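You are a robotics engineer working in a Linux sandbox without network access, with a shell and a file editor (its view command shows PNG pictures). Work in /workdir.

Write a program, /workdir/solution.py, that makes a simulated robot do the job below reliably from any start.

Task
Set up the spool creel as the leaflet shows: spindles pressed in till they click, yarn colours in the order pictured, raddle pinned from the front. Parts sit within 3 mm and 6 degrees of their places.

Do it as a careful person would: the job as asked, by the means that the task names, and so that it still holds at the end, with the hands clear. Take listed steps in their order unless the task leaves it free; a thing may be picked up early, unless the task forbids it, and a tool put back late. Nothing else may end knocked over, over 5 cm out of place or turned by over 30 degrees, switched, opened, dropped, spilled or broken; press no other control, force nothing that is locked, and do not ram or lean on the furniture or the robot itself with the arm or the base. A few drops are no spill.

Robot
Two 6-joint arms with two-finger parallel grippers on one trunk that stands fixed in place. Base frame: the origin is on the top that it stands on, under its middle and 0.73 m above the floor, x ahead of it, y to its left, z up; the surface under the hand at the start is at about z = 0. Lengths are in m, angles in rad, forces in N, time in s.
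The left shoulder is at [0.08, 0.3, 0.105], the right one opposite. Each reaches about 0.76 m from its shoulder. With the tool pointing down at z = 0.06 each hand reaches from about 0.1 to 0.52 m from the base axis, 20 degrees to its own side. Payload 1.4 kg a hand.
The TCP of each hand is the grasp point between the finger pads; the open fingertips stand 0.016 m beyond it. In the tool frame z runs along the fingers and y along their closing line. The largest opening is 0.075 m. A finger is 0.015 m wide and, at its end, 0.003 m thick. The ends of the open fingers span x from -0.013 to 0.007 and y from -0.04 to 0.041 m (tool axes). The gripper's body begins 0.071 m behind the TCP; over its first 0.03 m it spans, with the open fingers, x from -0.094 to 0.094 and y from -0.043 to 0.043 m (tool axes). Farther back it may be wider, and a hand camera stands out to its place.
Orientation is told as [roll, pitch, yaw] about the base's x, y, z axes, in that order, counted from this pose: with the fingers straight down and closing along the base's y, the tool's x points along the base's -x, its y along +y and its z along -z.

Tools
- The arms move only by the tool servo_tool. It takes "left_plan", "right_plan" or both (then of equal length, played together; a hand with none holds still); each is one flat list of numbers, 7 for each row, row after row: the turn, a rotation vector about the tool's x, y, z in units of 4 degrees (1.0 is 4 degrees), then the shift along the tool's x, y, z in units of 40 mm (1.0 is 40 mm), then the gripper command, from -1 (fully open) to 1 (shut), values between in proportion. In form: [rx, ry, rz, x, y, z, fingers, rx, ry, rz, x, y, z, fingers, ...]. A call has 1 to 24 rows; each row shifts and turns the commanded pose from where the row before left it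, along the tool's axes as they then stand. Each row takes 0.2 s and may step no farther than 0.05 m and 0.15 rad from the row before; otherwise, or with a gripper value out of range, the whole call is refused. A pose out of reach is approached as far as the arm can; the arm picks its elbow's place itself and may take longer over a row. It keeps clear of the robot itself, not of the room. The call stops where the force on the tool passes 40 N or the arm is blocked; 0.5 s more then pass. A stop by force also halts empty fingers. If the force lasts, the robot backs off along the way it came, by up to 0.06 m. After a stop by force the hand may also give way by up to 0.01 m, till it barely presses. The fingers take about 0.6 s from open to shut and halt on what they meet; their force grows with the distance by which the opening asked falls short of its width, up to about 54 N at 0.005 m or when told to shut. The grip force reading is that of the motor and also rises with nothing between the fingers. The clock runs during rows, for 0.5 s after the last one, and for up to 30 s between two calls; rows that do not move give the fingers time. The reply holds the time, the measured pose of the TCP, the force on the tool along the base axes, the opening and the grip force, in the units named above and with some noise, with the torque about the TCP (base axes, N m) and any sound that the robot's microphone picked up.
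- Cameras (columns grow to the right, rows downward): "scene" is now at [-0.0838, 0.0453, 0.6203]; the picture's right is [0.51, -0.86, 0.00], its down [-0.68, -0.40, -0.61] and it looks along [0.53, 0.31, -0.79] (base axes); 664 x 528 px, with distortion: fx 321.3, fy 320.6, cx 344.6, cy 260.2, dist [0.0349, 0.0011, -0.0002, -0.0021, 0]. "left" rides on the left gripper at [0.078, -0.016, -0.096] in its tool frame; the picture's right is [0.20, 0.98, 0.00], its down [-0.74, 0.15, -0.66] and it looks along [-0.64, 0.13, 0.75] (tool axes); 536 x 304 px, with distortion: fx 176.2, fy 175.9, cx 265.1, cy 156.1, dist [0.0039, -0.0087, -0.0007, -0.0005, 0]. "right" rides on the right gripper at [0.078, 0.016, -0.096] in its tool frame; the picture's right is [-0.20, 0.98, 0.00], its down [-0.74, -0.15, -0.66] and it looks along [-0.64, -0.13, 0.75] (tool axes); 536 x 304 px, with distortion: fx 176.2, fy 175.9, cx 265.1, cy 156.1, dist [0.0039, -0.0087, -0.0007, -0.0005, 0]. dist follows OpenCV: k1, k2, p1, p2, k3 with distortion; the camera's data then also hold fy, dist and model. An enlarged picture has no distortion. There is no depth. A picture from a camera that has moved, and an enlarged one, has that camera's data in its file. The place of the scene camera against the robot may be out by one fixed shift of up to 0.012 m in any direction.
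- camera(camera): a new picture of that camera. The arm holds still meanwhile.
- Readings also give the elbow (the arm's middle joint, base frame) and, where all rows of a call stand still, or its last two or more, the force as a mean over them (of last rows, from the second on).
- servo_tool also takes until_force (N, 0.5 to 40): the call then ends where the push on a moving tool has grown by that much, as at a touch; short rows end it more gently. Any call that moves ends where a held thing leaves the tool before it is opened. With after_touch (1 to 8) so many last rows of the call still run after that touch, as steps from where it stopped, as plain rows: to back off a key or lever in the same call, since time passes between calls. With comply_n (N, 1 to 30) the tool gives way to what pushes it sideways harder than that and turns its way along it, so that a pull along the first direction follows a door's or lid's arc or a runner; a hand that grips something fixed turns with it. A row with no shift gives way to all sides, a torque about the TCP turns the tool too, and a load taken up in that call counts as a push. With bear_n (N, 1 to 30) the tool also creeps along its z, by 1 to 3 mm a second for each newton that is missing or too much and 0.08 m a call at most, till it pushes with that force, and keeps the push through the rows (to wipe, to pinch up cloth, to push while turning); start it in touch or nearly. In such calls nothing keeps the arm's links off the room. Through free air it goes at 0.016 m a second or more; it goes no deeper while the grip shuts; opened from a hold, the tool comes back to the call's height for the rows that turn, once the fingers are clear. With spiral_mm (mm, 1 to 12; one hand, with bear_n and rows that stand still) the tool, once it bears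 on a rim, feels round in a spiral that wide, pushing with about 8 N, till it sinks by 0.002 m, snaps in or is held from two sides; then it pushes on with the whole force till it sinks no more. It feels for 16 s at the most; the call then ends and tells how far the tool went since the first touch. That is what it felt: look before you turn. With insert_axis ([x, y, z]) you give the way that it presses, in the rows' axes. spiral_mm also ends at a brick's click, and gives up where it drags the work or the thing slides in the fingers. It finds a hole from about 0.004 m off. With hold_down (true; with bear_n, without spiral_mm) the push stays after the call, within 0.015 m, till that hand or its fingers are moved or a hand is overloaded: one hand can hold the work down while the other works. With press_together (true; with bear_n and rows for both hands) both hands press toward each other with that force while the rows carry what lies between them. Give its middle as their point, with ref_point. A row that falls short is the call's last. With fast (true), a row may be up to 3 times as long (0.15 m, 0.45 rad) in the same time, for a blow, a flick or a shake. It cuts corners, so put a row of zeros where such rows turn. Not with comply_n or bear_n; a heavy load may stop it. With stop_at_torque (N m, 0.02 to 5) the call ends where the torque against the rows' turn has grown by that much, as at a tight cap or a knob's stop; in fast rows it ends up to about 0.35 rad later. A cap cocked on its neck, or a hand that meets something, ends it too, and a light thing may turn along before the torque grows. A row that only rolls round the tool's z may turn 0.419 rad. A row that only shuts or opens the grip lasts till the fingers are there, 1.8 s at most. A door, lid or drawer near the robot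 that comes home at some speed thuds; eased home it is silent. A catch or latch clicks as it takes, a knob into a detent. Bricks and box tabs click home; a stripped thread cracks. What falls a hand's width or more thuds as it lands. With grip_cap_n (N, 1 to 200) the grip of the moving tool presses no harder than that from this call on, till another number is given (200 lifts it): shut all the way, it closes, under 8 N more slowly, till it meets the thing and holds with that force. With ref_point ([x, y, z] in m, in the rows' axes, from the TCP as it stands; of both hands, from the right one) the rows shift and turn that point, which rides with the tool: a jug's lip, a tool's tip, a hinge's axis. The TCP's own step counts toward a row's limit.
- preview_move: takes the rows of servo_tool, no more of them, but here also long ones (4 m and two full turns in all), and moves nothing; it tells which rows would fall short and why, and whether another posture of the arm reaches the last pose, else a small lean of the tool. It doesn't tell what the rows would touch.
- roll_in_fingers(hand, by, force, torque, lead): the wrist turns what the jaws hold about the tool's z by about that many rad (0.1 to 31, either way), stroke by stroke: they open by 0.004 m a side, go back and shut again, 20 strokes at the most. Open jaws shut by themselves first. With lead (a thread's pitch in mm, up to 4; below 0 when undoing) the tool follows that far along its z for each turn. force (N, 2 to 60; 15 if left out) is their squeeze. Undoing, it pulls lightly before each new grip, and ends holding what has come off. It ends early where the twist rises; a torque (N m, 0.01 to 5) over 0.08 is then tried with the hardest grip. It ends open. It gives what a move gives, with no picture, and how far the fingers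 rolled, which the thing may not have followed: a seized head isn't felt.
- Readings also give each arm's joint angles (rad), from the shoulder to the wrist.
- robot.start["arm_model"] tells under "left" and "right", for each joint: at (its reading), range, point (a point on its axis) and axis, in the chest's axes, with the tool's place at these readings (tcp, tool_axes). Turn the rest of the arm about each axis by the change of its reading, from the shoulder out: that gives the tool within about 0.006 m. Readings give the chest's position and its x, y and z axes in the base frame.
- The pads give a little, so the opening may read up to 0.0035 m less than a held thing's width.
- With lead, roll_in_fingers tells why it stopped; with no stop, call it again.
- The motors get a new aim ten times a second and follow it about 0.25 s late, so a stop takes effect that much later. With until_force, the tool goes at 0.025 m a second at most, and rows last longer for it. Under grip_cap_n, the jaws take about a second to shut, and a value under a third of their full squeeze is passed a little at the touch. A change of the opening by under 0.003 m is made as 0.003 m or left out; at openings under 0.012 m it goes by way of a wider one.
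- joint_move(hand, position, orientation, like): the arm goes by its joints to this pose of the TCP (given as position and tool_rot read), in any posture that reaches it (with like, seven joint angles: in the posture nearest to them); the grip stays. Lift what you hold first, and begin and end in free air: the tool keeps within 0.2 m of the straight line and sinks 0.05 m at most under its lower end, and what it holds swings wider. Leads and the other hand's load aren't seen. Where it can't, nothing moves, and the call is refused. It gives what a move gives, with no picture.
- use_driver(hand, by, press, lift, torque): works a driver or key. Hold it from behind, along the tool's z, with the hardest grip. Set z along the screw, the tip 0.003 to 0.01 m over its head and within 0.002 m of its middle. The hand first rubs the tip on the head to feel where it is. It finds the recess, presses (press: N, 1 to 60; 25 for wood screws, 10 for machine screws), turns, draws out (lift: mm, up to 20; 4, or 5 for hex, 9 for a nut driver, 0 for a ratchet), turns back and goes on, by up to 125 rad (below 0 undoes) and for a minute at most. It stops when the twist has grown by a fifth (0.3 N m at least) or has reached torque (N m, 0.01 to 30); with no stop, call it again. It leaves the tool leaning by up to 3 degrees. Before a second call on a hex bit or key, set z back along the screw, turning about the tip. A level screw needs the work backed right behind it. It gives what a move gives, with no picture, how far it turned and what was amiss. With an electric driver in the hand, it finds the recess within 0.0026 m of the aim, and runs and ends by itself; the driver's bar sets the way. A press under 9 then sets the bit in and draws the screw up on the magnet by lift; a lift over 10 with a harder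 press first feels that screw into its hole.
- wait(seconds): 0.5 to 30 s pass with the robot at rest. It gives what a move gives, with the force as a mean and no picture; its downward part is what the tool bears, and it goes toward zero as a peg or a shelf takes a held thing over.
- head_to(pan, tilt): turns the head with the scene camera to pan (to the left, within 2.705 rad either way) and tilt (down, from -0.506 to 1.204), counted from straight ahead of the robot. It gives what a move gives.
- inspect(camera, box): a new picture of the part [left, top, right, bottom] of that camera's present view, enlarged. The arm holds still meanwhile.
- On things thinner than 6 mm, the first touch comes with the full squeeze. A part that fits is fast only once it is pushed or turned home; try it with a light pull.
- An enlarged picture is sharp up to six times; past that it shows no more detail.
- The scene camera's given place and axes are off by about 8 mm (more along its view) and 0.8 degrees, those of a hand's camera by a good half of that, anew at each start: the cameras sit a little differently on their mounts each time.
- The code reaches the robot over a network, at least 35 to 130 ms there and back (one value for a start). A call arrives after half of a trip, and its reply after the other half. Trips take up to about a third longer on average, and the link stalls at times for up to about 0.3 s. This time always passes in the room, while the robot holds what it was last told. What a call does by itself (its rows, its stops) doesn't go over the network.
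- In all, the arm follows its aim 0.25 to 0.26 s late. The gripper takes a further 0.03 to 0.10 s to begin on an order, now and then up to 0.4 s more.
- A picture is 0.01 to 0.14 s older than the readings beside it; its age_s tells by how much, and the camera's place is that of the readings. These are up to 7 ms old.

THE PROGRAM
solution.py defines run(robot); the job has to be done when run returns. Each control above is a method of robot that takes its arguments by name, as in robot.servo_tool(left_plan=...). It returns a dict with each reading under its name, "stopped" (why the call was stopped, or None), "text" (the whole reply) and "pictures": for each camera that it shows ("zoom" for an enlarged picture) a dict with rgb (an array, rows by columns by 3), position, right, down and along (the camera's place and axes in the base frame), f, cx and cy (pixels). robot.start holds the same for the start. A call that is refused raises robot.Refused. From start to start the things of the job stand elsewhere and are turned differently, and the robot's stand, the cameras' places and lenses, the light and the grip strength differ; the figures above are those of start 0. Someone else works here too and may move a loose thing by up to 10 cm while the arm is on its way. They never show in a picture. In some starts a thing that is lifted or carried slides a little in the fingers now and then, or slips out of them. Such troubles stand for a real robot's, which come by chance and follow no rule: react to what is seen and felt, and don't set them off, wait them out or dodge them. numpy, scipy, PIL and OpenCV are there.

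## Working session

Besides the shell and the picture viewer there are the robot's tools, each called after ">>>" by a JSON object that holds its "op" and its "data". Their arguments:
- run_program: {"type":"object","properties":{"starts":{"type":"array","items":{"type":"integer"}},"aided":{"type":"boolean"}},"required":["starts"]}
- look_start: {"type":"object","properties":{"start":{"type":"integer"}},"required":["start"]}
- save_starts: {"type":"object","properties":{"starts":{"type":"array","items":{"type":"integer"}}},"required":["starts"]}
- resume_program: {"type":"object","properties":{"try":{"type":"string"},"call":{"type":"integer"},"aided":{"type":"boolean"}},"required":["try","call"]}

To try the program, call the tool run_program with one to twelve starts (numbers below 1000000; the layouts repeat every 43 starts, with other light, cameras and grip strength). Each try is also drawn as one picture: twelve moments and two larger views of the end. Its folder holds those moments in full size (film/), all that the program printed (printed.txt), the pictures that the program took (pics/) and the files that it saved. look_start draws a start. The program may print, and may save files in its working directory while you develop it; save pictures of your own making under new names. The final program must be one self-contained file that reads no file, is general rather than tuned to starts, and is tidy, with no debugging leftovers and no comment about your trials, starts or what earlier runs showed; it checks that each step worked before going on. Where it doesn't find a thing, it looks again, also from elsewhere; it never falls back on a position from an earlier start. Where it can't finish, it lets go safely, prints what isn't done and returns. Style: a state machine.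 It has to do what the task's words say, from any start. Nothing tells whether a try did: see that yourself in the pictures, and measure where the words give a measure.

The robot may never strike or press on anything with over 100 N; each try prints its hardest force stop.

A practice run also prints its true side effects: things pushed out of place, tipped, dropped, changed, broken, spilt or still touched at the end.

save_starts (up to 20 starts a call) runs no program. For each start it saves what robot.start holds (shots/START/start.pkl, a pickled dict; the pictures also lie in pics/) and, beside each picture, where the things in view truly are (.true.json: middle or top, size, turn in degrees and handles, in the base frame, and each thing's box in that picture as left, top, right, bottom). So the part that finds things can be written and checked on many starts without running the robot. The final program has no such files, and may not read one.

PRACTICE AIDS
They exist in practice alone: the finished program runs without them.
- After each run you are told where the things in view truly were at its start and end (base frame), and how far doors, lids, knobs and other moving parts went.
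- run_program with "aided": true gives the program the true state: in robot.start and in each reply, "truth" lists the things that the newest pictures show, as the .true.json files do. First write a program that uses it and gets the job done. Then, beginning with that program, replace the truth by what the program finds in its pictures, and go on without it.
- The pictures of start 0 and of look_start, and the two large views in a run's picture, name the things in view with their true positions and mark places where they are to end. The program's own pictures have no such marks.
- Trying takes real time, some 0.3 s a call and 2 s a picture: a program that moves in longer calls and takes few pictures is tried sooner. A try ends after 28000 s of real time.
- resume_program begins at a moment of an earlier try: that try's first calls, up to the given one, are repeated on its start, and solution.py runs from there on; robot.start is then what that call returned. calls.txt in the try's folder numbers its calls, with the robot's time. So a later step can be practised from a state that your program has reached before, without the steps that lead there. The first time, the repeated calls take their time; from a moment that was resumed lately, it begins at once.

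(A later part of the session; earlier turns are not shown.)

```bash
cd /workdir && cat src/k_job.py
```

```text
# ----------------------------------------------------------------------------------------------
# Keeping track of where everything is
# ----------------------------------------------------------------------------------------------

READY = np.array([0, -0.1, 0.03, 1.2, 0, 0])
KIT_RADIUS = 0.65


class Workshop:
    """The robot and what it knows of its table."""

    def __init__(self, robot):
        self.arms = [Arm(robot, "left"), Arm(robot, "right")]
        self.head, self.room = Head(robot), Room(self.arms)
        self.hands = {arm: Hand(self.room, arm) for arm in self.arms}
        self.board = self.colours = None
        self.unseen = np.zeros((0, 3))

    def unfold(self):
        """Lifts both hands over all that stands on the table and swings them out of the head's view."""
        for arm in self.arms:
            arm.sweep(READY, np.r_[arm.parked[0], READY[1:]], arm.parked)

    def park(self, arm):
        if not arm.is_parked:
            self.hands[arm].travel(arm.parked)

    def use(self, arm):
        """Makes room for an arm, sees to it that its errors are known, and returns its hand."""
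        for other in self.arms:
            if other is not arm:
                self.park(other)
        if not arm.calibrated:
            self.calibrate(arm)
        return self.hands[arm]

    def calibrate(self, arm):
        """Learns an arm's errors from pictures of the known things, taken in several postures."""
        local = apply(inverse(self.board.pose), arm.stand[:3, 3])
        towards = apply(self.board.pose, (0, np.clip(local[1], -0.25, 0), 0)) - arm.stand[:3, 3]
        ahead = np.array([np.arctan2(towards[1], towards[0]), 0, 0, 0, 0, 0]) + (norm(towards) > 0.5) * np.array([0, 0.2, 0, -0.4, 0, 0])
        postures = [(0, -0.1, 0.05, 1.2, 0, 0), (0.2, 0.25, -0.2, 0.9, -0.4, 0.7), (-0.2, 0, 0.1, 0.9, 0.4, -0.7),
                    (0, -0.3, 0.1, 1.2, 0, 0.3), (0.3, -0.2, 0, 1.3, 0, -0.3), (-0.3, -0.2, 0, 1.3, 0, 0)]
        good, fingers = 0, False
        for q in ahead + postures:
            while self.room.clearance(arm, q[None], WIDEST)[0] < FAR - 0.002 and q[1] > -0.5:
                q[1] -= 0.1
            self.hands[arm].travel(q)
            fingers = fingers or arm.fit_fingers(arm.picture(arm.size * (0.24, 0.3), arm.size * (0.75, 0.8)))
            sight = Sight(self.room, arm, [arm.picture()], marks=self.room.things).run()
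            if sight.agrees():
                sight.keep()
                good += 1
            if good == 3:
                arm.calibrated = True
                return
        arm.covariance = arm.covariance + arm.first_covariance
        raise Lost(self.board)

    def find_board(self):
        """Searches the head's view for the base, from which everything else is then measured."""
        view = self.head.mosaic(3)
        self.room.things += itertools.islice(Scan(self.room, self.head, view, (0.3, 0), 0.8).find(BOARD, 1), 1)
        for self.board in self.room.things:
            Sight(self.room, self.head, [view], {self.board: sliding(self.board, 0.005, 0.02)}).run().keep()
            self.forget_table()
            scan = self.review(self.head, view, self.board.middle, KIT_RADIUS)
            others = {thing: sliding(thing, 0.002, 0.02) for thing in self.room.things if thing is not self.board and not thing.base}
            Sight(self.room, self.head, [view], others, marks=[self.board]).run().keep()
            self.room.clutter = Clutter(scan)
            return True
        return False

    def forget_table(self):
        """Counts all of the table round the base that an arm can work on as not seen yet."""
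        points = table_grid(self.board.middle, KIT_RADIUS, 0.03).reshape(-1, 3)
        away = np.min([norm(points - arm.stand[:3, 3], 1) for arm in self.arms], 0)
        behind = apply(inverse(self.board.pose), points)[:, 0] > 0.35
        self.unseen = points[(away > 0.08) & (away < 0.68) & (points[:, 0] > -0.03) & ~behind] + EZ * 0.03

    def review(self, camera, view, centre, radius, doubted=None):
        """Brings what is known of a part of the table up to date from a view. doubted is a thing that may have moved."""
        room = self.room
        standing = [thing for thing in room.things if not any(thing is arm.held for arm in self.arms)]
        sight = Sight(room, camera, [view], marks=[thing for thing in standing if not doubted or doubted not in (thing, thing.base)]).run()
        if sight.agrees():
            sight.keep()
        scan = Scan(room, camera, view, centre, radius)
        for thing in standing:
            if thing is doubted or (sight.misses(thing) and not thing.home and norm(thing.middle[:2] - centre[:2]) < radius + 0.1):
                self.follow(thing, scan)
        for kind, count in KIT.items():
            if kind in PARTS or not room.clutter or kind is LEAFLET:
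                for thing in scan.find(kind, count - len(room.of(kind))):
                    room.things.append(thing)
        for leaflet in room.of(LEAFLET):
            self.colours = self.colours or scan.read_leaflet(leaflet)
        seen = room.shows(view, self.unseen, room.things) & (np.abs(self.unseen - centre)[:, :2].max(1) < radius)
        self.unseen = self.unseen[~seen]
        return scan

    def follow(self, thing, scan):
        """Finds a thing anew that doesn't show at its place; a part that isn't near is forgotten."""
        found, rating = scan.confirm(thing.kind, thing.pose, thing.base, thing)
        if rating < 0.6 and thing.kind in FIXTURES:
            found = next(scan.find(thing.kind, 1, thing), thing)
        if rating >= 0.6 or thing.kind in FIXTURES:
            thing.pose = found.pose
        else:
            self.room.things.remove(thing)

    def relocate(self, fixture):
        """Finds a fixture that has been moved, with the head's camera or else with a hand's."""
        before = fixture.pose
        for arm in self.arms:
            self.park(arm)
            arm.covariance = arm.covariance + 0.02 * arm.first_covariance
        self.review(self.head, self.head.mosaic(3), fixture.middle, 0.2, fixture)
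        if fixture.pose is before and any(arm.calibrated for arm in self.arms):
            self.look_at(fixture.middle)

    def examine(self, seat):
        """Looks at the part in a seat from its side; tells whether it is home."""
        for arm in self.nearest_arms(seat.part.middle):
            if len(self.room.side_views(arm, seat.part)):
                hand = self.use(arm)
                for q in self.room.side_views(arm, seat.part)[:6:2]:
                    if self.room.way(arm, q, arm.opening):
                        hand.travel(q)
                        home = hand.check_seated(seat)
                        if home is not None:
                            return home
        raise Lost(seat.part)

    def nearest_arms(self, target):
        """The arms that are free to look at a point, the handiest first."""
        busy = [arm for arm in self.arms if arm.held]
        return busy or sorted(self.arms, key=lambda arm: norm(target - arm.stand[:3, 3]) - 0.1 * arm.calibrated + 0.15 * arm.is_parked)

    def look_at(self, target, radius=0.2):
        """Reviews the table round a point with a hand's camera; tells whether one could get there."""
        for arm in self.nearest_arms(target):
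            if len(self.room.viewpoints(arm, target, 0.3)):
                hand = self.use(arm)
                for q in self.room.viewpoints(arm, target, 0.3)[:3]:
                    if self.room.way(arm, q, arm.opening):
                        hand.travel(q)
                        self.review(arm, arm.mosaic(2), target, radius)
                        return True
        return False

    def look_further(self, wanted):
        """Looks at the unseen part of the table that is most wanted; tells whether there was one.

        wanted gives a weight for each of some points.
        """
        weights = (norm(self.unseen[:, None] - self.unseen, -1) < 0.12) @ wanted(self.unseen)
        if weights.max(initial=0) < 3:
            return False
        target = self.unseen[weights.argmax()]
        self.unseen = self.unseen[norm(self.unseen - target, 1) > 0.05]
        if not self.look_at(target):
            self.unseen = self.unseen[norm(self.unseen - target, 1) > 0.1]
        return True


# ----------------------------------------------------------------------------------------------
# The job: a state machine. Each state is a method that returns the next state.
# ----------------------------------------------------------------------------------------------

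PATIENCE = 8


class Job:
    def __init__(self, robot):
        self.robot, self.shop = robot, Workshop(robot)
        self.room = self.shop.room
        self.steps = []
        self.seat = self.part = self.hold = self.stopover = self.lost = None
        self.setbacks = self.searches = self.checks = 0

    @property
    def seats(self):
        return [seat for step in self.steps for seat in step]

    @property
    def hand(self):
        return self.shop.hands[self.hold.arm]

    @property
    def holding(self):
        return self.hold is not None and self.hold.arm.held is not None

    def run(self, state):
        while state:
            trace_state(self, state)  #DEV
            try:
                state = state()
            except (Setback, self.robot.Refused) as trouble:
                state = self.note_setback(trouble, state)

    def note_setback(self, trouble, state):
        print(f"Setback in '{state.__name__}': {trouble}")
        note('SETBACK', state.__name__, trouble)  #DEV
        self.setbacks += 1
        self.lost = getattr(trouble, "thing", self.lost)
        if self.seat:
            self.seat.setbacks += 1
        if state in (self.give_up, self.finish):
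            return self.report
        if self.setbacks > 5 * PATIENCE or (self.seat.setbacks if self.seat else self.setbacks) > PATIENCE:
            return self.give_up
        return self.recover if self.shop.board else self.survey

    def survey(self):
        """Finds the kit with the head's camera, turning the head until the base is in view."""
        shop = self.shop
        shop.unfold()
        for pan in (None, 0.0, 0.8, -0.8):
            if pan is not None:
                shop.head.turn_to(pan, 0.95)
            if shop.find_board():
                return self.look_round
        return self.give_up

    def look_round(self):
        """Looks into the corners near the parts that were hidden from the head, and reads the leaflet."""
        shop = self.shop
        middles = np.array([thing.middle for thing in self.room.things if thing.kind in PARTS or thing is shop.board])
        if shop.look_further(lambda points: 1.0 * (norm(points[:, None] - middles, -1).min(1, initial=1) < 0.2)):
            return self.look_round
        if not shop.colours:
            leaflets = [apply(leaflet.pose, on_leaflet(np.zeros((1, 2)))[0]) for leaflet in self.room.of(LEAFLET)]
            shop.look_at(leaflets[0] if leaflets else apply(shop.board.pose, (0.2, 0, 0.05)), 0.3)
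        if not shop.colours:
            raise Setback("the leaflet can't be read")
        self.steps = seats_as_pictured(self.room, shop.colours)
        return self.choose

    def choose(self):
        """Takes up the next seat of the leaflet's first step that isn't done."""
        waiting = next(filter(None, ([seat for seat in step if not seat.done] for step in self.steps)), None)
        if not waiting:
            return self.check_all
        self.seat = min(waiting, key=lambda seat: seat.setbacks)
        if self.seat.part:
            return self.examine
        return self.plan if any(map(self.seat.takes, self.room.things)) else self.search

    def search(self):
        """Looks for a part for the seat: where it was last, then from the head, then all over the table."""
        shop = self.shop

        def found():
            return any(map(self.seat.takes, self.room.things))

        last = self.part.middle * (1, 1, 0) if self.part and self.seat.takes(self.part) else None
        if last is not None and shop.look_at(last + EZ * 0.03) and found():
            return self.choose
        for arm in shop.arms:
            shop.park(arm)
        shop.review(shop.head, shop.head.mosaic(3), shop.board.middle, KIT_RADIUS)
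        hidden = shop.unseen
        shop.forget_table()
        centre = last if last is not None else hidden.mean(0) if len(hidden) else shop.board.middle
        while not found() and shop.look_further(lambda points: 1 / (0.5 + 2 * norm(points - centre, 1))):
            pass
        if not found():
            self.seat.setbacks += PATIENCE // 2
            raise Setback(f"no part for the {self.seat.name} is to be found")
        return self.choose

    def plan(self):
        """Chooses the part, the arm and the grasp, with a stopover on the table if no grasp suits both ends."""
        room, seat = self.room, self.seat
        parts = sorted(filter(seat.takes, room.things), key=lambda part: norm(part.middle - seat.pose()[:3, 3]))[:4]
        ways = [(arm, grasp, grasp.cost + 0.4 * arm.is_parked + arm.trouble[seat, k])
                for arm in room.arms for k, grasp in enumerate(seat.kind.grasps)]
        endings = [(cost + room.hold(arm, parts[0], grasp, seat.place()).cost, arm, grasp) for arm, grasp, cost in ways]
        endings = sorted((ending for ending in endings if ending[0] < np.inf), key=lambda ending: ending[0])
        best, self.stopover = np.inf, None
        for (cost, arm, grasp), part in itertools.product(endings, parts):
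            if cost + 0.6 < best:
                hold = room.hold(arm, part, grasp, source_of(part, room), True)
                if cost + hold.cost < best:
                    best, self.part, self.hold = cost + hold.cost, part, hold
        if best > 9 and endings:
            best = self.plan_stopover(parts, ways, endings, best)
        if best == np.inf:
            raise Setback(f"no grasp gets a part to the {seat.name}")
        note('CHOOSE', seat.name, self.hold.arm.name, describe(self.hold.grasp), 'cost %.1f' % best, 'via' if self.stopover else '')  #DEV
        return self.reach

    def plan_stopover(self, parts, ways, endings, best):
        room = self.room
        for part in parts[:2]:
            starts = [(cost, room.hold(arm, part, grasp, source_of(part, room), True)) for arm, grasp, cost in ways]
            starts = sorted(((cost + hold.cost, hold) for cost, hold in starts if hold.cost < np.inf), key=lambda start: start[0])[:6]
            for place in stopovers(part, room) if starts else ():
                first, hold = min(((cost + room.hold_over(hold.arm, part, hold.grasp, place).cost, hold) for cost, hold in starts), key=lambda start: start[0])
                if first + endings[0][0] < best:
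                    second = min(cost + room.hold(arm, part, grasp, place, True).cost for cost, arm, grasp in endings[:12])
                    if first + second < best:
                        best, self.part, self.hold, self.stopover = first + second, part, hold, place
        return best

    def reach(self):
        """Brings the open fingers before the part and measures it from there."""
        hold, part = self.hold, self.part
        hand = self.shop.use(hold.arm)
        part.pose = hold.tool @ inverse(hold.grasp.tool)
        hold.arm.trouble[self.seat, [grasp is hold.grasp for grasp in part.kind.grasps].index(True)] += 0.5
        hand.travel(hold.arm.joints(hold.tool @ pose(-EZ * STANDOFF)), hold.grasp.width + SLACK)
        hand.size_up(part)
        if self.room.hold(hold.arm, part, hold.grasp, source_of(part, self.room), True).cost == np.inf:
            raise Setback(f"there is no room for the fingers at the {part.name}")
        return self.grasp

    def grasp(self):
        self.hand.grasp(self.part, self.hold.grasp, source_of(self.part, self.room))
        return self.set_down if self.stopover else self.carry

    def carry(self):
        """Takes the part, as it now sits in the fingers, to just before its seat."""
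        arm, seat = self.hold.arm, self.seat
        hold = self.room.hold(arm, self.part, self.hold.grasp, seat.place(), grip=arm.grip)
        if hold.cost == np.inf:
            return self.set_down
        seat.board.slots = [(seat.kind, seat.spot)]
        seat.spin = seat.spin @ pose(rotation=(inverse(seat.pose()) @ hold.tool @ arm.grip)[:3, :3])
        self.hand.travel(arm.joints(shifted(hold.tool, seat.place().way)))
        return self.insert

    def insert(self):
        self.hand.insert(self.seat)
        return self.release

    def release(self):
        """Lets go of the part in its seat and checks that it stays home."""
        seat, part = self.seat, self.part
        part.sit_in(seat.board)
        self.hand.let_go(self.hold.grasp.width + part.kind.release)
        if part.kind.short:
            return self.push
        part.home = bool(self.hand.check_seated(seat))
        return self.choose

    def push(self):
        """Pushes a part that is part way in its seat home with the fingertips."""
        seat, room = self.seat, self.room
        place = seat.place()._replace(pose=seat.pose())
        holds = [room.hold(arm, seat.part, push, place) for arm in room.arms for push in seat.kind.pushes]
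        self.hold = min(holds, key=lambda hold: hold.cost + hold.grasp.cost + 0.4 * np.nan_to_num(norm(hold.arm.joints(hold.tool) - hold.arm.q)))
        if self.hold.cost == np.inf:
            raise Setback(f"the fingertips can't get at the {seat.name}")
        note('PUSH', seat.name, self.hold.arm.name, describe(self.hold.grasp), 'cost %.1f' % self.hold.cost)  #DEV
        hand = self.shop.use(self.hold.arm)
        hand.travel(hand.arm.joints(shifted(self.hold.tool, place.way)), 0)
        hand.push_home(seat, inverse(place.pose) @ self.hold.tool, min(0.004 + 0.001 * seat.setbacks, 0.007))
        return self.examine

    def examine(self):
        """Checks from the side whether the part in the seat is home, and sees to it if it isn't."""
        seat = self.seat
        self.part = seat.part
        self.part.home = self.shop.examine(seat)
        if self.part.home:
            return self.choose
        seat.setbacks += 1
        return self.give_up if seat.setbacks > PATIENCE else self.push if seat.kind.short else self.plan

    def set_down(self):
        """Puts the held part on the table, from where it is taken anew."""
        arm, grasp = self.hold.arm, self.hold.grasp
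        places = itertools.chain([self.stopover] if self.stopover else [], stopovers(self.part, self.room))
        holds = ((self.room.hold_over(arm, self.part, grasp, place, arm.grip), place) for place in places)
        hold, place = next(((hold, place) for hold, place in holds if hold.cost < 6), (None, None))
        self.stopover = None
        if not hold:
            raise Setback(f"there is no place to put the {self.part.name} down")
        self.hand.travel(arm.joints(shifted(hold.tool, place.way)))
        self.hand.set_down(hold.tool @ arm.grip, grasp.width + SLACK)
        return self.choose if self.seat.setbacks <= PATIENCE else self.finish

    def recover(self):
        """Gets the hand clear, finds out what it holds and where a lost thing is, and goes on from there."""
        shop, lost, self.lost = self.shop, self.lost, None
        for hand in shop.hands.values():
            slipped = hand.get_clear()
            lost = slipped or lost
        if lost and lost.kind in PARTS and not lost.home:
            lost.sit_in(None)
            self.room.things[:] = [thing for thing in self.room.things if thing is not lost]
        if lost:
            shop.look_at(lost.middle * (1, 1, 0) + EZ * 0.03) if lost.kind in PARTS else shop.relocate(lost)
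        if self.holding:
            self.hand.check_grip()
            return self.carry if self.seat.setbacks % 3 and not self.stopover else self.set_down
        return self.choose if self.steps else self.look_round

    def check_all(self):
        """Parks the arms and checks from the head that every part is still in its seat."""
        shop = self.shop
        self.seat = None
        for arm in shop.arms:
            shop.park(arm)
        sight = Sight(self.room, shop.head, [shop.head.picture_of(shop.board.corners(), 0.12)], marks=self.room.things).run()
        note('CHECK', {seat.name: (round(sight.support.get(seat.part, 0), 2), round(sight.share(seat.part), 1)) for seat in self.seats})  #DEV
        return self.finish

    def give_up(self):
        """Puts down what is held."""
        if self.holding:
            self.seat.setbacks += PATIENCE
            self.hand.get_clear()
        if self.holding:
            self.set_down()
        return self.finish

    def finish(self):
        for arm in self.shop.arms:
            if not arm.held:
                self.shop.park(arm)
        return self.report

    def report(self):
        missing = [seat.name for seat in self.seats if not seat.done] if self.steps else ["all of it"]
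        print("Not done: " + ", ".join(missing) if missing else "The creel is set up.")


def run(robot):
    job = Job(robot)
    job.run(job.survey)
```

```bash
cd /workdir && cat src/h_find.py; cat t_survey.py; cat sim.py simall.sh
```

```text
# ----------------------------------------------------------------------------------------------
# Finding things whose place is not known
# ----------------------------------------------------------------------------------------------

DIRECTIONS = 12


def edge_strengths(rgb):
    """How clear an edge is at each pixel, and the angle of its normal."""
    xx = xy = yy = level = 0
    for channel in cv2.split(rgb):
        smooth = cv2.GaussianBlur(channel.astype(np.float32), (0, 0), 0.6)
        across, down = (cv2.Sobel(smooth, -1, *order, scale=0.25) for order in ((1, 0), (0, 1)))
        xx, xy, yy, level = xx + across * across, xy + across * down, yy + down * down, level + smooth / 3
    slope = np.sqrt((xx + yy + np.hypot(xx - yy, 2 * xy)) / 2) / (level + 50)
    return np.dstack([np.clip((slope - 0.04) / 0.14, 0, 1), np.arctan2(2 * xy, xx - yy) / 2])


def edge_maps(rgb):
    """For each direction, how much more clearly than round about an edge runs near each pixel."""
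    clear, angle = cv2.split(in_bands(edge_strengths, rgb))
    maps = np.zeros((DIRECTIONS, *np.add(clear.shape, 2)), np.int8)
    for k in range(DIRECTIONS):
        near = cv2.dilate(clear * np.exp(-8 * np.sin(angle - k * np.pi / DIRECTIONS) ** 2), np.ones((3, 3)))
        maps[k, 1:-1, 1:-1] = 100 * (near - 0.6 * cv2.GaussianBlur(near, (0, 0), 6))
    return maps


def in_bands(function, rows):
    """Applies a function to a long array bit by bit, which spares memory."""
    return np.concatenate([function(band) for band in np.array_split(rows, 12)])


def table_grid(centre, radius, step):
    """A square of points on the table, row by row."""
    ticks = np.arange(-int(radius / step), int(radius / step) + 1) * step
    return np.stack(np.meshgrid(centre[0] + ticks, centre[1] + ticks, [0.0], indexing="ij"), -1)[:, :, 0]


def tint(colours, table):
    """Redness, blueness and lightness of colours, counted from the table's."""
    red, green, blue = np.moveaxis(np.log((colours + np.float32(4)) / np.float32(table + 4)), -1, 0)
    return np.stack([red - green, blue - green, (red + green) / 2], -1)


def tint_miss(seen, wanted):
    """How far tints are from the nearest wanted one, where 1 is as far as light and shade can take them."""
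    least = np.float32(np.inf)
    for one in np.float32(wanted):
        weights = np.float32([1, 0.7, 0.22]) / (0.1 + 0.25 * norm(one[:2]))
        least = np.minimum(least, np.square(seen - one) @ np.square(weights))
    return np.sqrt(least)


def yarn_of(seen):
    return min(YARNS, key=lambda name: tint_miss(seen, [YARNS[name]]))


class Scan:
    """Searches a view, round about a point of the table, for things that rest on a level."""

    def __init__(self, room, camera, view, centre, radius):
        self.room, self.camera, self.view, self.centre, self.radius = room, camera, view, centre, radius
        self.edges, self.likeness = {}, {}
        points = table_grid(centre, max(radius, 0.2), 0.015).reshape(-1, 3)
        colours = view.sample(view.project(points[room.shows(view, points)]))
        wooden = colours[(colours[:, 0] > 1.1 * colours[:, 1]) & (colours[:, 1] > 1.25 * colours[:, 2])]
        self.table = np.median(wooden, 0) if len(wooden) else view.rgb.mean((0, 1))

    def tints_at(self, points):
        return tint(self.view.sample(self.view.project(points)), self.table)

    def tints_of(self, thing, skip=()):
        points = apply(thing.pose, thing.kind.core)
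        shown = self.room.shows(self.view, points, [thing, *skip])
        return self.tints_at(points[shown] if shown.any() else points)

    def scores(self, kind, placed, offsets):
        """How well a kind's edges and colours meet those in the view, for a pose shifted by each of the offsets."""
        view, back = self.view, inverse(self.view.eye)
        depth = apply(back @ placed, kind.middle)[2]
        points, tangents = visible_edges(None, kind.shape, back @ placed, most=70)
        if depth < 0.05 or len(points) < 12:
            return np.zeros(len(offsets))
        scale = 0.5 ** (max(0, round(2 * np.log2(view.f * kind.grain / depth / 3))) / 2)
        if (scale, kind) not in self.likeness:
            small = cv2.resize(view.rgb, None, fx=scale, fy=scale, interpolation=cv2.INTER_AREA)
            self.edges[scale] = self.edges[scale] if scale in self.edges else edge_maps(small)
            self.likeness = {key: image for key, image in self.likeness.items() if key[1] is kind}
            self.likeness[scale, kind] = np.pad(in_bands(lambda band: np.exp(-tint_miss(tint(band, self.table), kind.tints) ** 2), small), 1)

        def cells(points):
            x, y, z = (apply(back @ placed, points).T[:, None] + (offsets @ back[:3, :3].T).T[..., None]).astype(np.float32)
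            z = view.f * scale / np.maximum(z, 0.02)
            return tuple(np.clip(v * z + (middle + 0.5) * scale + 1, 0, size - 1).astype(int)
                         for v, middle, size in zip((y, x), view.centre[::-1], self.edges[scale].shape[1:]))

        _, normals = edge_normals(view, back @ placed, points, tangents)
        directions = np.round(np.arctan2(normals[:, 1], normals[:, 0]) * DIRECTIONS / np.pi).astype(int) % DIRECTIONS
        return self.edges[scale][(directions, *cells(points))].mean(1) / 100 * np.sqrt(self.likeness[scale, kind][cells(kind.core[:24])].mean(1))

    def guesses(self, kind):
        """Poses at which a kind may rest, on the table or on the base, the likeliest first."""
        found, grid = [], table_grid(self.centre, self.radius, kind.grain)
        on_board = np.zeros(grid.shape[:2], bool)
        for board in self.room.of(BOARD) if kind in PARTS else ():
            on_board = (np.abs(apply(inverse(board.pose), grid)[..., :2]) < BOARD.shape.high[:2]).all(-1)
        for rest, raised in itertools.product(kind.rests, np.unique(on_board)):
            rest = shifted(rest, EZ * BOARD_TOP * raised)
            middle = apply(rest, kind.middle)
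            reach = norm(apply(rest, kind.corners)[:, :2] - middle[:2], 1).max()
            alike = cv2.medianBlur(np.uint8(tint_miss(self.tints_at(grid + EZ * middle[2]), kind.tints) < 0.8), 3)
            spots = grid[(cv2.dilate(alike, np.ones((5, 5))) > 0) & (grid[..., 0] > -0.1) & (on_board == raised)]
            spots = spots[self.room.shows(self.view, spots + EZ * middle[2]) | (reach > 0.1)]
            cells = np.unique(np.round(spots / max(0.08, 2 * reach)), axis=0, return_inverse=True)[1].ravel()
            upright = abs(rest[2, 2]) > 0.8
            period = 2 * np.pi / (len(kind.turns) if upright else 1)
            count = 1 if upright and kind.round else int(period * reach / kind.grain / 1.2)
            for yaw, cell in itertools.product(np.arange(count) * period / count, np.unique(cells)):
                if kind not in (BOARD, LEAFLET, BLOCK) or abs(wrapped(yaw)) < 0.8:
                    here = spots[cells == cell]
                    placed = pose(here.mean(0), turn(EZ * yaw)) @ shifted(rest, -middle * (1, 1, 0))
                    scores = self.scores(kind, placed, here - here.mean(0))
                    found += [(scores[k], shifted(placed, here[k] - here.mean(0))) for k in np.argsort(-scores)[:6]]
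        chosen = []
        for score, placed in sorted(found, key=lambda entry: -entry[0])[:1000]:
            near = [other for other in chosen if norm(apply(placed, kind.middle) - apply(other, kind.middle)) < 0.025]
            if score > 0.15 and len(near) < 2 and len(chosen) < 40 and not any(kind.alike(placed, other, 2 * kind.grain) for other in near):
                chosen.append(placed)
        return chosen

    def confirm(self, kind, guess, base=None, old=None):
        """Fits a kind near a guess; returns the thing and how well it shows. old is a thing that it may be."""
        thing, room = Thing(kind, guess), self.room
        thing.sit_in(base)
        family = [other for other in room.things if old and old in (other, other.base)]
        if room.crowded(thing, 0.006, family):
            return thing, 0.0
        shift = 0.002 if base else kind.grain
        spreads = sliding(thing, shift, 2 * shift / norm(kind.corners[-1] - kind.middle))
        sight = Sight(room, self.camera, [self.view], {thing: spreads}, marks=[], steady=bool(room.things), unseen=family).run()
        thing.pose = sight.state(sight.fit.x)[1][thing]
        tints = self.tints_of(thing, family)
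        thing.colour = yarn_of(np.median(tints, 0)) if kind is SPOOL else None
        alike = (tint_miss(tints, [YARNS[thing.colour]] if thing.colour else kind.tints) < 1).mean()
        from_behind = kind is LEAFLET and apply(inverse(thing.pose), self.view.eye[:3, 3])[0] > -0.1
        if room.crowded(thing, 0.002, family) or sight.share(thing) < 0.4 or from_behind:
            return thing, 0.0
        return thing, sight.support[thing] * min(1, 0.4 + alike)

    def find(self, kind, most, old=None):
        """Yields up to so many things of a kind, those that show best first, each one after the last is in the room."""
        slots = [(base.pose @ slot, base) for base in self.room.things for part, slot in base.slots if part is kind]
        for guesses in (slots, None):
            if guesses is None and most > 0:
                guesses = [(guess, None) for guess in self.guesses(kind)]
            while guesses and most > 0:
                rated = sorted((self.confirm(kind, guess, base, old) for guess, base in guesses), key=lambda entry: -entry[1])
                thing, rating = rated[0]
                trace_found(thing, rating)  #DEV
                if rating < (0.55 if thing.base or old else 0.68 if kind in PARTS else 0.62):
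                    break
                yield thing
                most -= 1
                guesses = [(other.pose, other.base) for other, rating in rated[1:] if rating > 0.4]

    def read_leaflet(self, leaflet):
        """The yarn colours that the leaflet's view from above has at the base's holes, or None."""
        angles = np.arange(12) * np.pi / 6
        discs = on_leaflet((HOLES[:, None] + 0.015 * np.c_[np.cos(angles), np.sin(angles)]).reshape(-1, 2))
        margin = on_leaflet(np.c_[np.full(9, 0.13), np.linspace(-0.15, 0.15, 9)])
        points = apply(leaflet.pose, np.vstack([discs, margin]))
        if not self.room.shows(self.view, points, [leaflet]).all():
            return None
        tints = self.tints_at(points)
        printed = np.median(tints[:len(discs)].reshape(len(HOLES), -1, 3), 1) - np.median(tints[len(discs):], 0)
        real = PAPER + printed * (1.45, 1.45, 1.1)
        colours = [yarn_of(one) for one in real]
        note('leaflet', colours, tint_miss(real, SPOOL.tints))  #DEV
        return colours if len(set(colours)) == len(HOLES) and tint_miss(real, SPOOL.tints).max() < 1.5 else None


class Clutter:
    """How near points are to whatever stands on the table and is no part of the kit."""

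    STEP, LEVELS = 0.01, 24

    def __init__(self, scan):
        room, view = scan.room, scan.view
        scan.edges.clear()
        grid = table_grid(scan.centre, scan.radius + 0.1, self.STEP)
        columns = (grid[:, :, None] + np.outer(np.arange(self.LEVELS) * self.STEP, EZ)).reshape(-1, 3)
        strange = cv2.dilate(in_bands(lambda band: self.unlike_table(tint(band, scan.table)), view.smooth), np.ones((9, 9)))
        solid = in_bands(lambda points: (view.sample(view.project(points), strange) > 0) & room.shows(view, points), columns)
        solid = np.cumprod(solid.reshape(-1, self.LEVELS), 1) > 0
        feet = grid.reshape(-1, 3)
        solid[(feet[:, 0] < 0.1) | ~solid[:, 2]] = False
        for arm in room.arms:
            solid[norm(feet - arm.stand[:3, 3], 1) < 0.13] = False
        for thing in room.things:
            solid[thing.kind.shape.distance(apply(inverse(thing.pose), feet)) < 0.025] = False
        solid[0, 0] = True
        self.origin = grid[0, 0]
        self.distances = ndimage.distance_transform_edt(~solid.reshape(*grid.shape[:2], -1)) * self.STEP

    @staticmethod
    def unlike_table(tints):
        contrast = cv2.morphologyEx(tints[..., 2], cv2.MORPH_GRADIENT, np.ones((3, 3)))
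        return np.uint8((norm(tints[..., :2], -1) > 0.25) | (contrast > 0.25))

    def distance(self, points):
        cells = np.clip(np.round((points - self.origin) / self.STEP).astype(int), 0, np.array(self.distances.shape) - 1)
        return self.distances[tuple(cells.T)] + norm(points - self.origin - cells * self.STEP, 1) - self.STEP
import sys,os
os.chdir('/tmp'); exec(open('/workdir/solution.py').read()); exec(open('/workdir/stub.py').read())
def note(*a): print(*a) if a[0] in('FOUND','   found?','leaflet') and '-v' in sys.argv else None
class R: pass
ims=[]
for s in [int(a) for a in sys.argv[1:] if a[0]!='-']:
    r=R(); r.start=pickle.load(open(f'/workdir/shots/{s}/start.pkl','rb')); w=Workshop(r)
    rgb,f,c,eye,qs=pickle.load(open(f'/workdir/runs/039_start{s}/mosaic.pkl','rb'))
    for a,q in zip(w.arms,qs): a.q=q
    w.head.mosaic=lambda n: View(rgb,f,c,eye); t0=time.time(); w.find_board(); B,T=true_things(s)
    print(s,'%.0fs'%(time.time()-t0),w.colours,dict(collections.Counter(t.kind.name for t in w.room.things)),'unseen',len(w.unseen))
    M=B@inverse(w.board.pose)
    print('   ',' '.join('%.1f'%min([norm(apply(M,t.middle)-u.middle)*1000 for u in T if u.kind is t.kind]+[99]) for t in w.room.things))
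    h=(w.room.clutter.distances==0).sum(-1)[::-1,::-1]; im=cv2.cvtColor(cv2.resize(np.uint8(h*10),None,fx=3,fy=3,interpolation=0),cv2.COLOR_GRAY2BGR)
    px=lambda p:tuple(int(v) for v in (np.array(h.shape)*3-(p-w.room.clutter.origin)[:2]*300)[::-1])
    for t in w.room.things: cv2.circle(im,px(t.middle),3,(0,255,0),-1)
    for p in w.unseen: cv2.circle(im,px(p),1,(0,0,255),-1)
    ims.append(im)
cv2.imwrite('/workdir/view/a.png',np.hstack(ims))
"""Kinematic stand-in with perfect sight, for the planner and the state machine: python3 sim.py S... [-v] [-k spindles,spools]"""
import sys,os,io,contextlib
os.makedirs(f'/tmp/sim{os.getpid()}',exist_ok=True); os.chdir(f'/tmp/sim{os.getpid()}'); exec(open('/workdir/solution.py').read()); exec(open('/workdir/stub.py').read())
LOG=[]; PUSHES=[]
def note(*a):
    if '-v' in sys.argv: print(*a,file=sys.stderr)
    if a[0]=='CHOOSE': LOG.append('%s:%s%s/%s%s'%(a[1].replace('spindle ','s').replace(' spool','').replace('left ','L').replace('right ','R'),a[2][0],a[3].split()[1],a[4][5:],a[5]))
    if a[0]=='SETBACK': LOG.append('!(%s: %s)'%(a[1],a[2]))
    if a[0]=="PUSH": LOG.append("push:%s%s/%s"%(a[2][0],a[3].split()[1],a[4][5:]))
save_job=lambda *a: None; trace_sight=lambda *a: None
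class Robot:
    class Refused(Exception): pass
    def __init__(r,s): r.start=pickle.load(open(f'/workdir/shots/{s}/start.pkl','rb')); r.now={k:v for k,v in r.start.items() if k not in('pictures','arm_model')}; r.now['stopped']=None; r.now['text']=''; r.rows=0
    def servo_tool(r,**kw):
        for side in('left','right'):
            if side+'_plan' in kw:
                rows=np.array(kw[side+'_plan']).reshape(-1,7); assert len(rows)<=24 and np.abs(rows[:,6]).max()<=1; r.rows+=len(rows)+2.5
                p=np.array(r.now[side+'_position']); R=Rotation.from_euler('xyz',r.now[side+'_tool_rot']).as_matrix()@DOWN
                for w in rows: p=p+R@w[3:6]*.04; R=R@turn(np.radians(w[:3]*4))
                r.now[side+'_position']=list(p); r.now[side+'_tool_rot']=list(Rotation.from_matrix(R@DOWN).as_euler('xyz'))
                w=(1-rows[-1,6])*.0375; r.now[side+'_opening']=w if w>0 else r.job.hold.grasp.width-0.001
        return dict(r.now)
Arm.STICKING=Arm.STICKING*0+1e-9
def _press(s,*a): s.clicked=s.held.kind is SPINDLE
_real_press=Arm.press
def press(s,goal,point,direction,most):
    q=s.q; _real_press(s,goal,point,direction,most); s.play([q]*8); s.clicked=s.held.kind is SPINDLE
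Arm.press=press
Camera.picture=lambda s,*a: View(np.zeros((4,4,3),np.uint8),s.f,s.centre,s.eye())
Camera.mosaic=Camera.picture
def srun(s):
    s.support=collections.defaultdict(lambda:1.0,{t:1.0 for t in s.things}); s.count=collections.defaultdict(lambda:100,{t:100 for t in s.things}); s.fit=type('F',(),{'x':np.zeros(s.used.sum())}); return s
Sight.run=srun; Sight.keep=lambda s: None; Sight.agrees=lambda s: True; Arm.fit_fingers=lambda s,v: True; Sight.share=lambda s,t:1
class NoClutter:
    def distance(c,p): return np.minimum(norm(p-c.B[:3,3]-(0.03,-0.64,0.0),1),norm(p-c.B[:3,3]-(0.13,-0.64,0.0),1))-0.11
def lying(k,x,y,yaw): r=POST.rests[k]; return Thing(POST,pose((x,y,0),turn(EZ*yaw*DEG))@shifted(r,-apply(r,POST.middle)*(1,1,0)))
def world(s):
    B,T=true_things(s); T.append(Thing(LEAFLET,LEAF.get(s,B@flat_pose(0.2,0)@LEAFLET.rests[0])))
    def spool(c,p): T.append(Thing(SPOOL,p)); T[-1].colour=c
    spool('purple',B@flat_pose(-.075,.32)); spool('pink',B@flat_pose(.015,.395))
    if s in(15,17,37): spool('orange',B@flat_pose(-.149,.243))
    T+={2:[lying(1,.331,.01,L2)],15:[lying(2,.318,-.083,94)],36:[lying(2,.141,.039,-54)],7:[Thing(POST,flat_pose(.166,.361,36*DEG))],32:[Thing(POST,flat_pose(*P32))]}.get(s,[])
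    for t in T:
        for b in T:
            if any(k is t.kind and norm((b.pose@p)[:3,3]-t.pose[:3,3])<0.003 for k,p in b.kind.slots): t.sit_in(b)
    return B,T
LEAF={**pickle.load(open('/workdir/leaf0.pkl','rb')),**pickle.load(open('/workdir/leaf1.pkl','rb'))}; L2=25; P32=(.192,.37,176*DEG)
def find_board(w):
    B,T=world(S); w.room.things+=T; w.board=T[0]; w.colours=['blue','orange','cream','green','yellow','red']; w.room.clutter=NoClutter(); w.room.clutter.B=B; return True
Workshop.find_board=find_board; Workshop.review=lambda *a: None
if __name__=='__main__':
  for S in [int(a) for a in sys.argv[1:] if a[0]!='-']:
    LOG.clear(); r=Robot(S); t0=time.time(); job=r.job=Job(r); out=io.StringIO()
    with contextlib.redirect_stdout(out): job.run(job.survey)
    bad=[l for l in LOG if '!' in l or 'via' in l or float(l.split('/')[1])>6] if '-a' not in sys.argv else LOG
    print(S,'%.0fs'%(time.time()-t0),'sim%.0f'%(r.rows*.2),out.getvalue().splitlines()[-1][:60],' '.join(k+('x%d'%n if n>1 else '') for k,n in collections.Counter(bad).items()),flush=True)
#!/bin/bash
cd /workdir; L=${@:-$(seq 0 42)}; echo $L | tr ' ' '\n' | OMP_NUM_THREADS=1 xargs -P2 -n4 python3 sim.py 2>&1 | sort -n > /tmp/sim.txt
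grep -E "Not done|!|via|Error" /tmp/sim.txt | sed 's/no grasp gets a part to the/NG/g; s/there is no //g' | cut -c1-250; echo "ok: $(grep -c 'set up' /tmp/sim.txt)"
```

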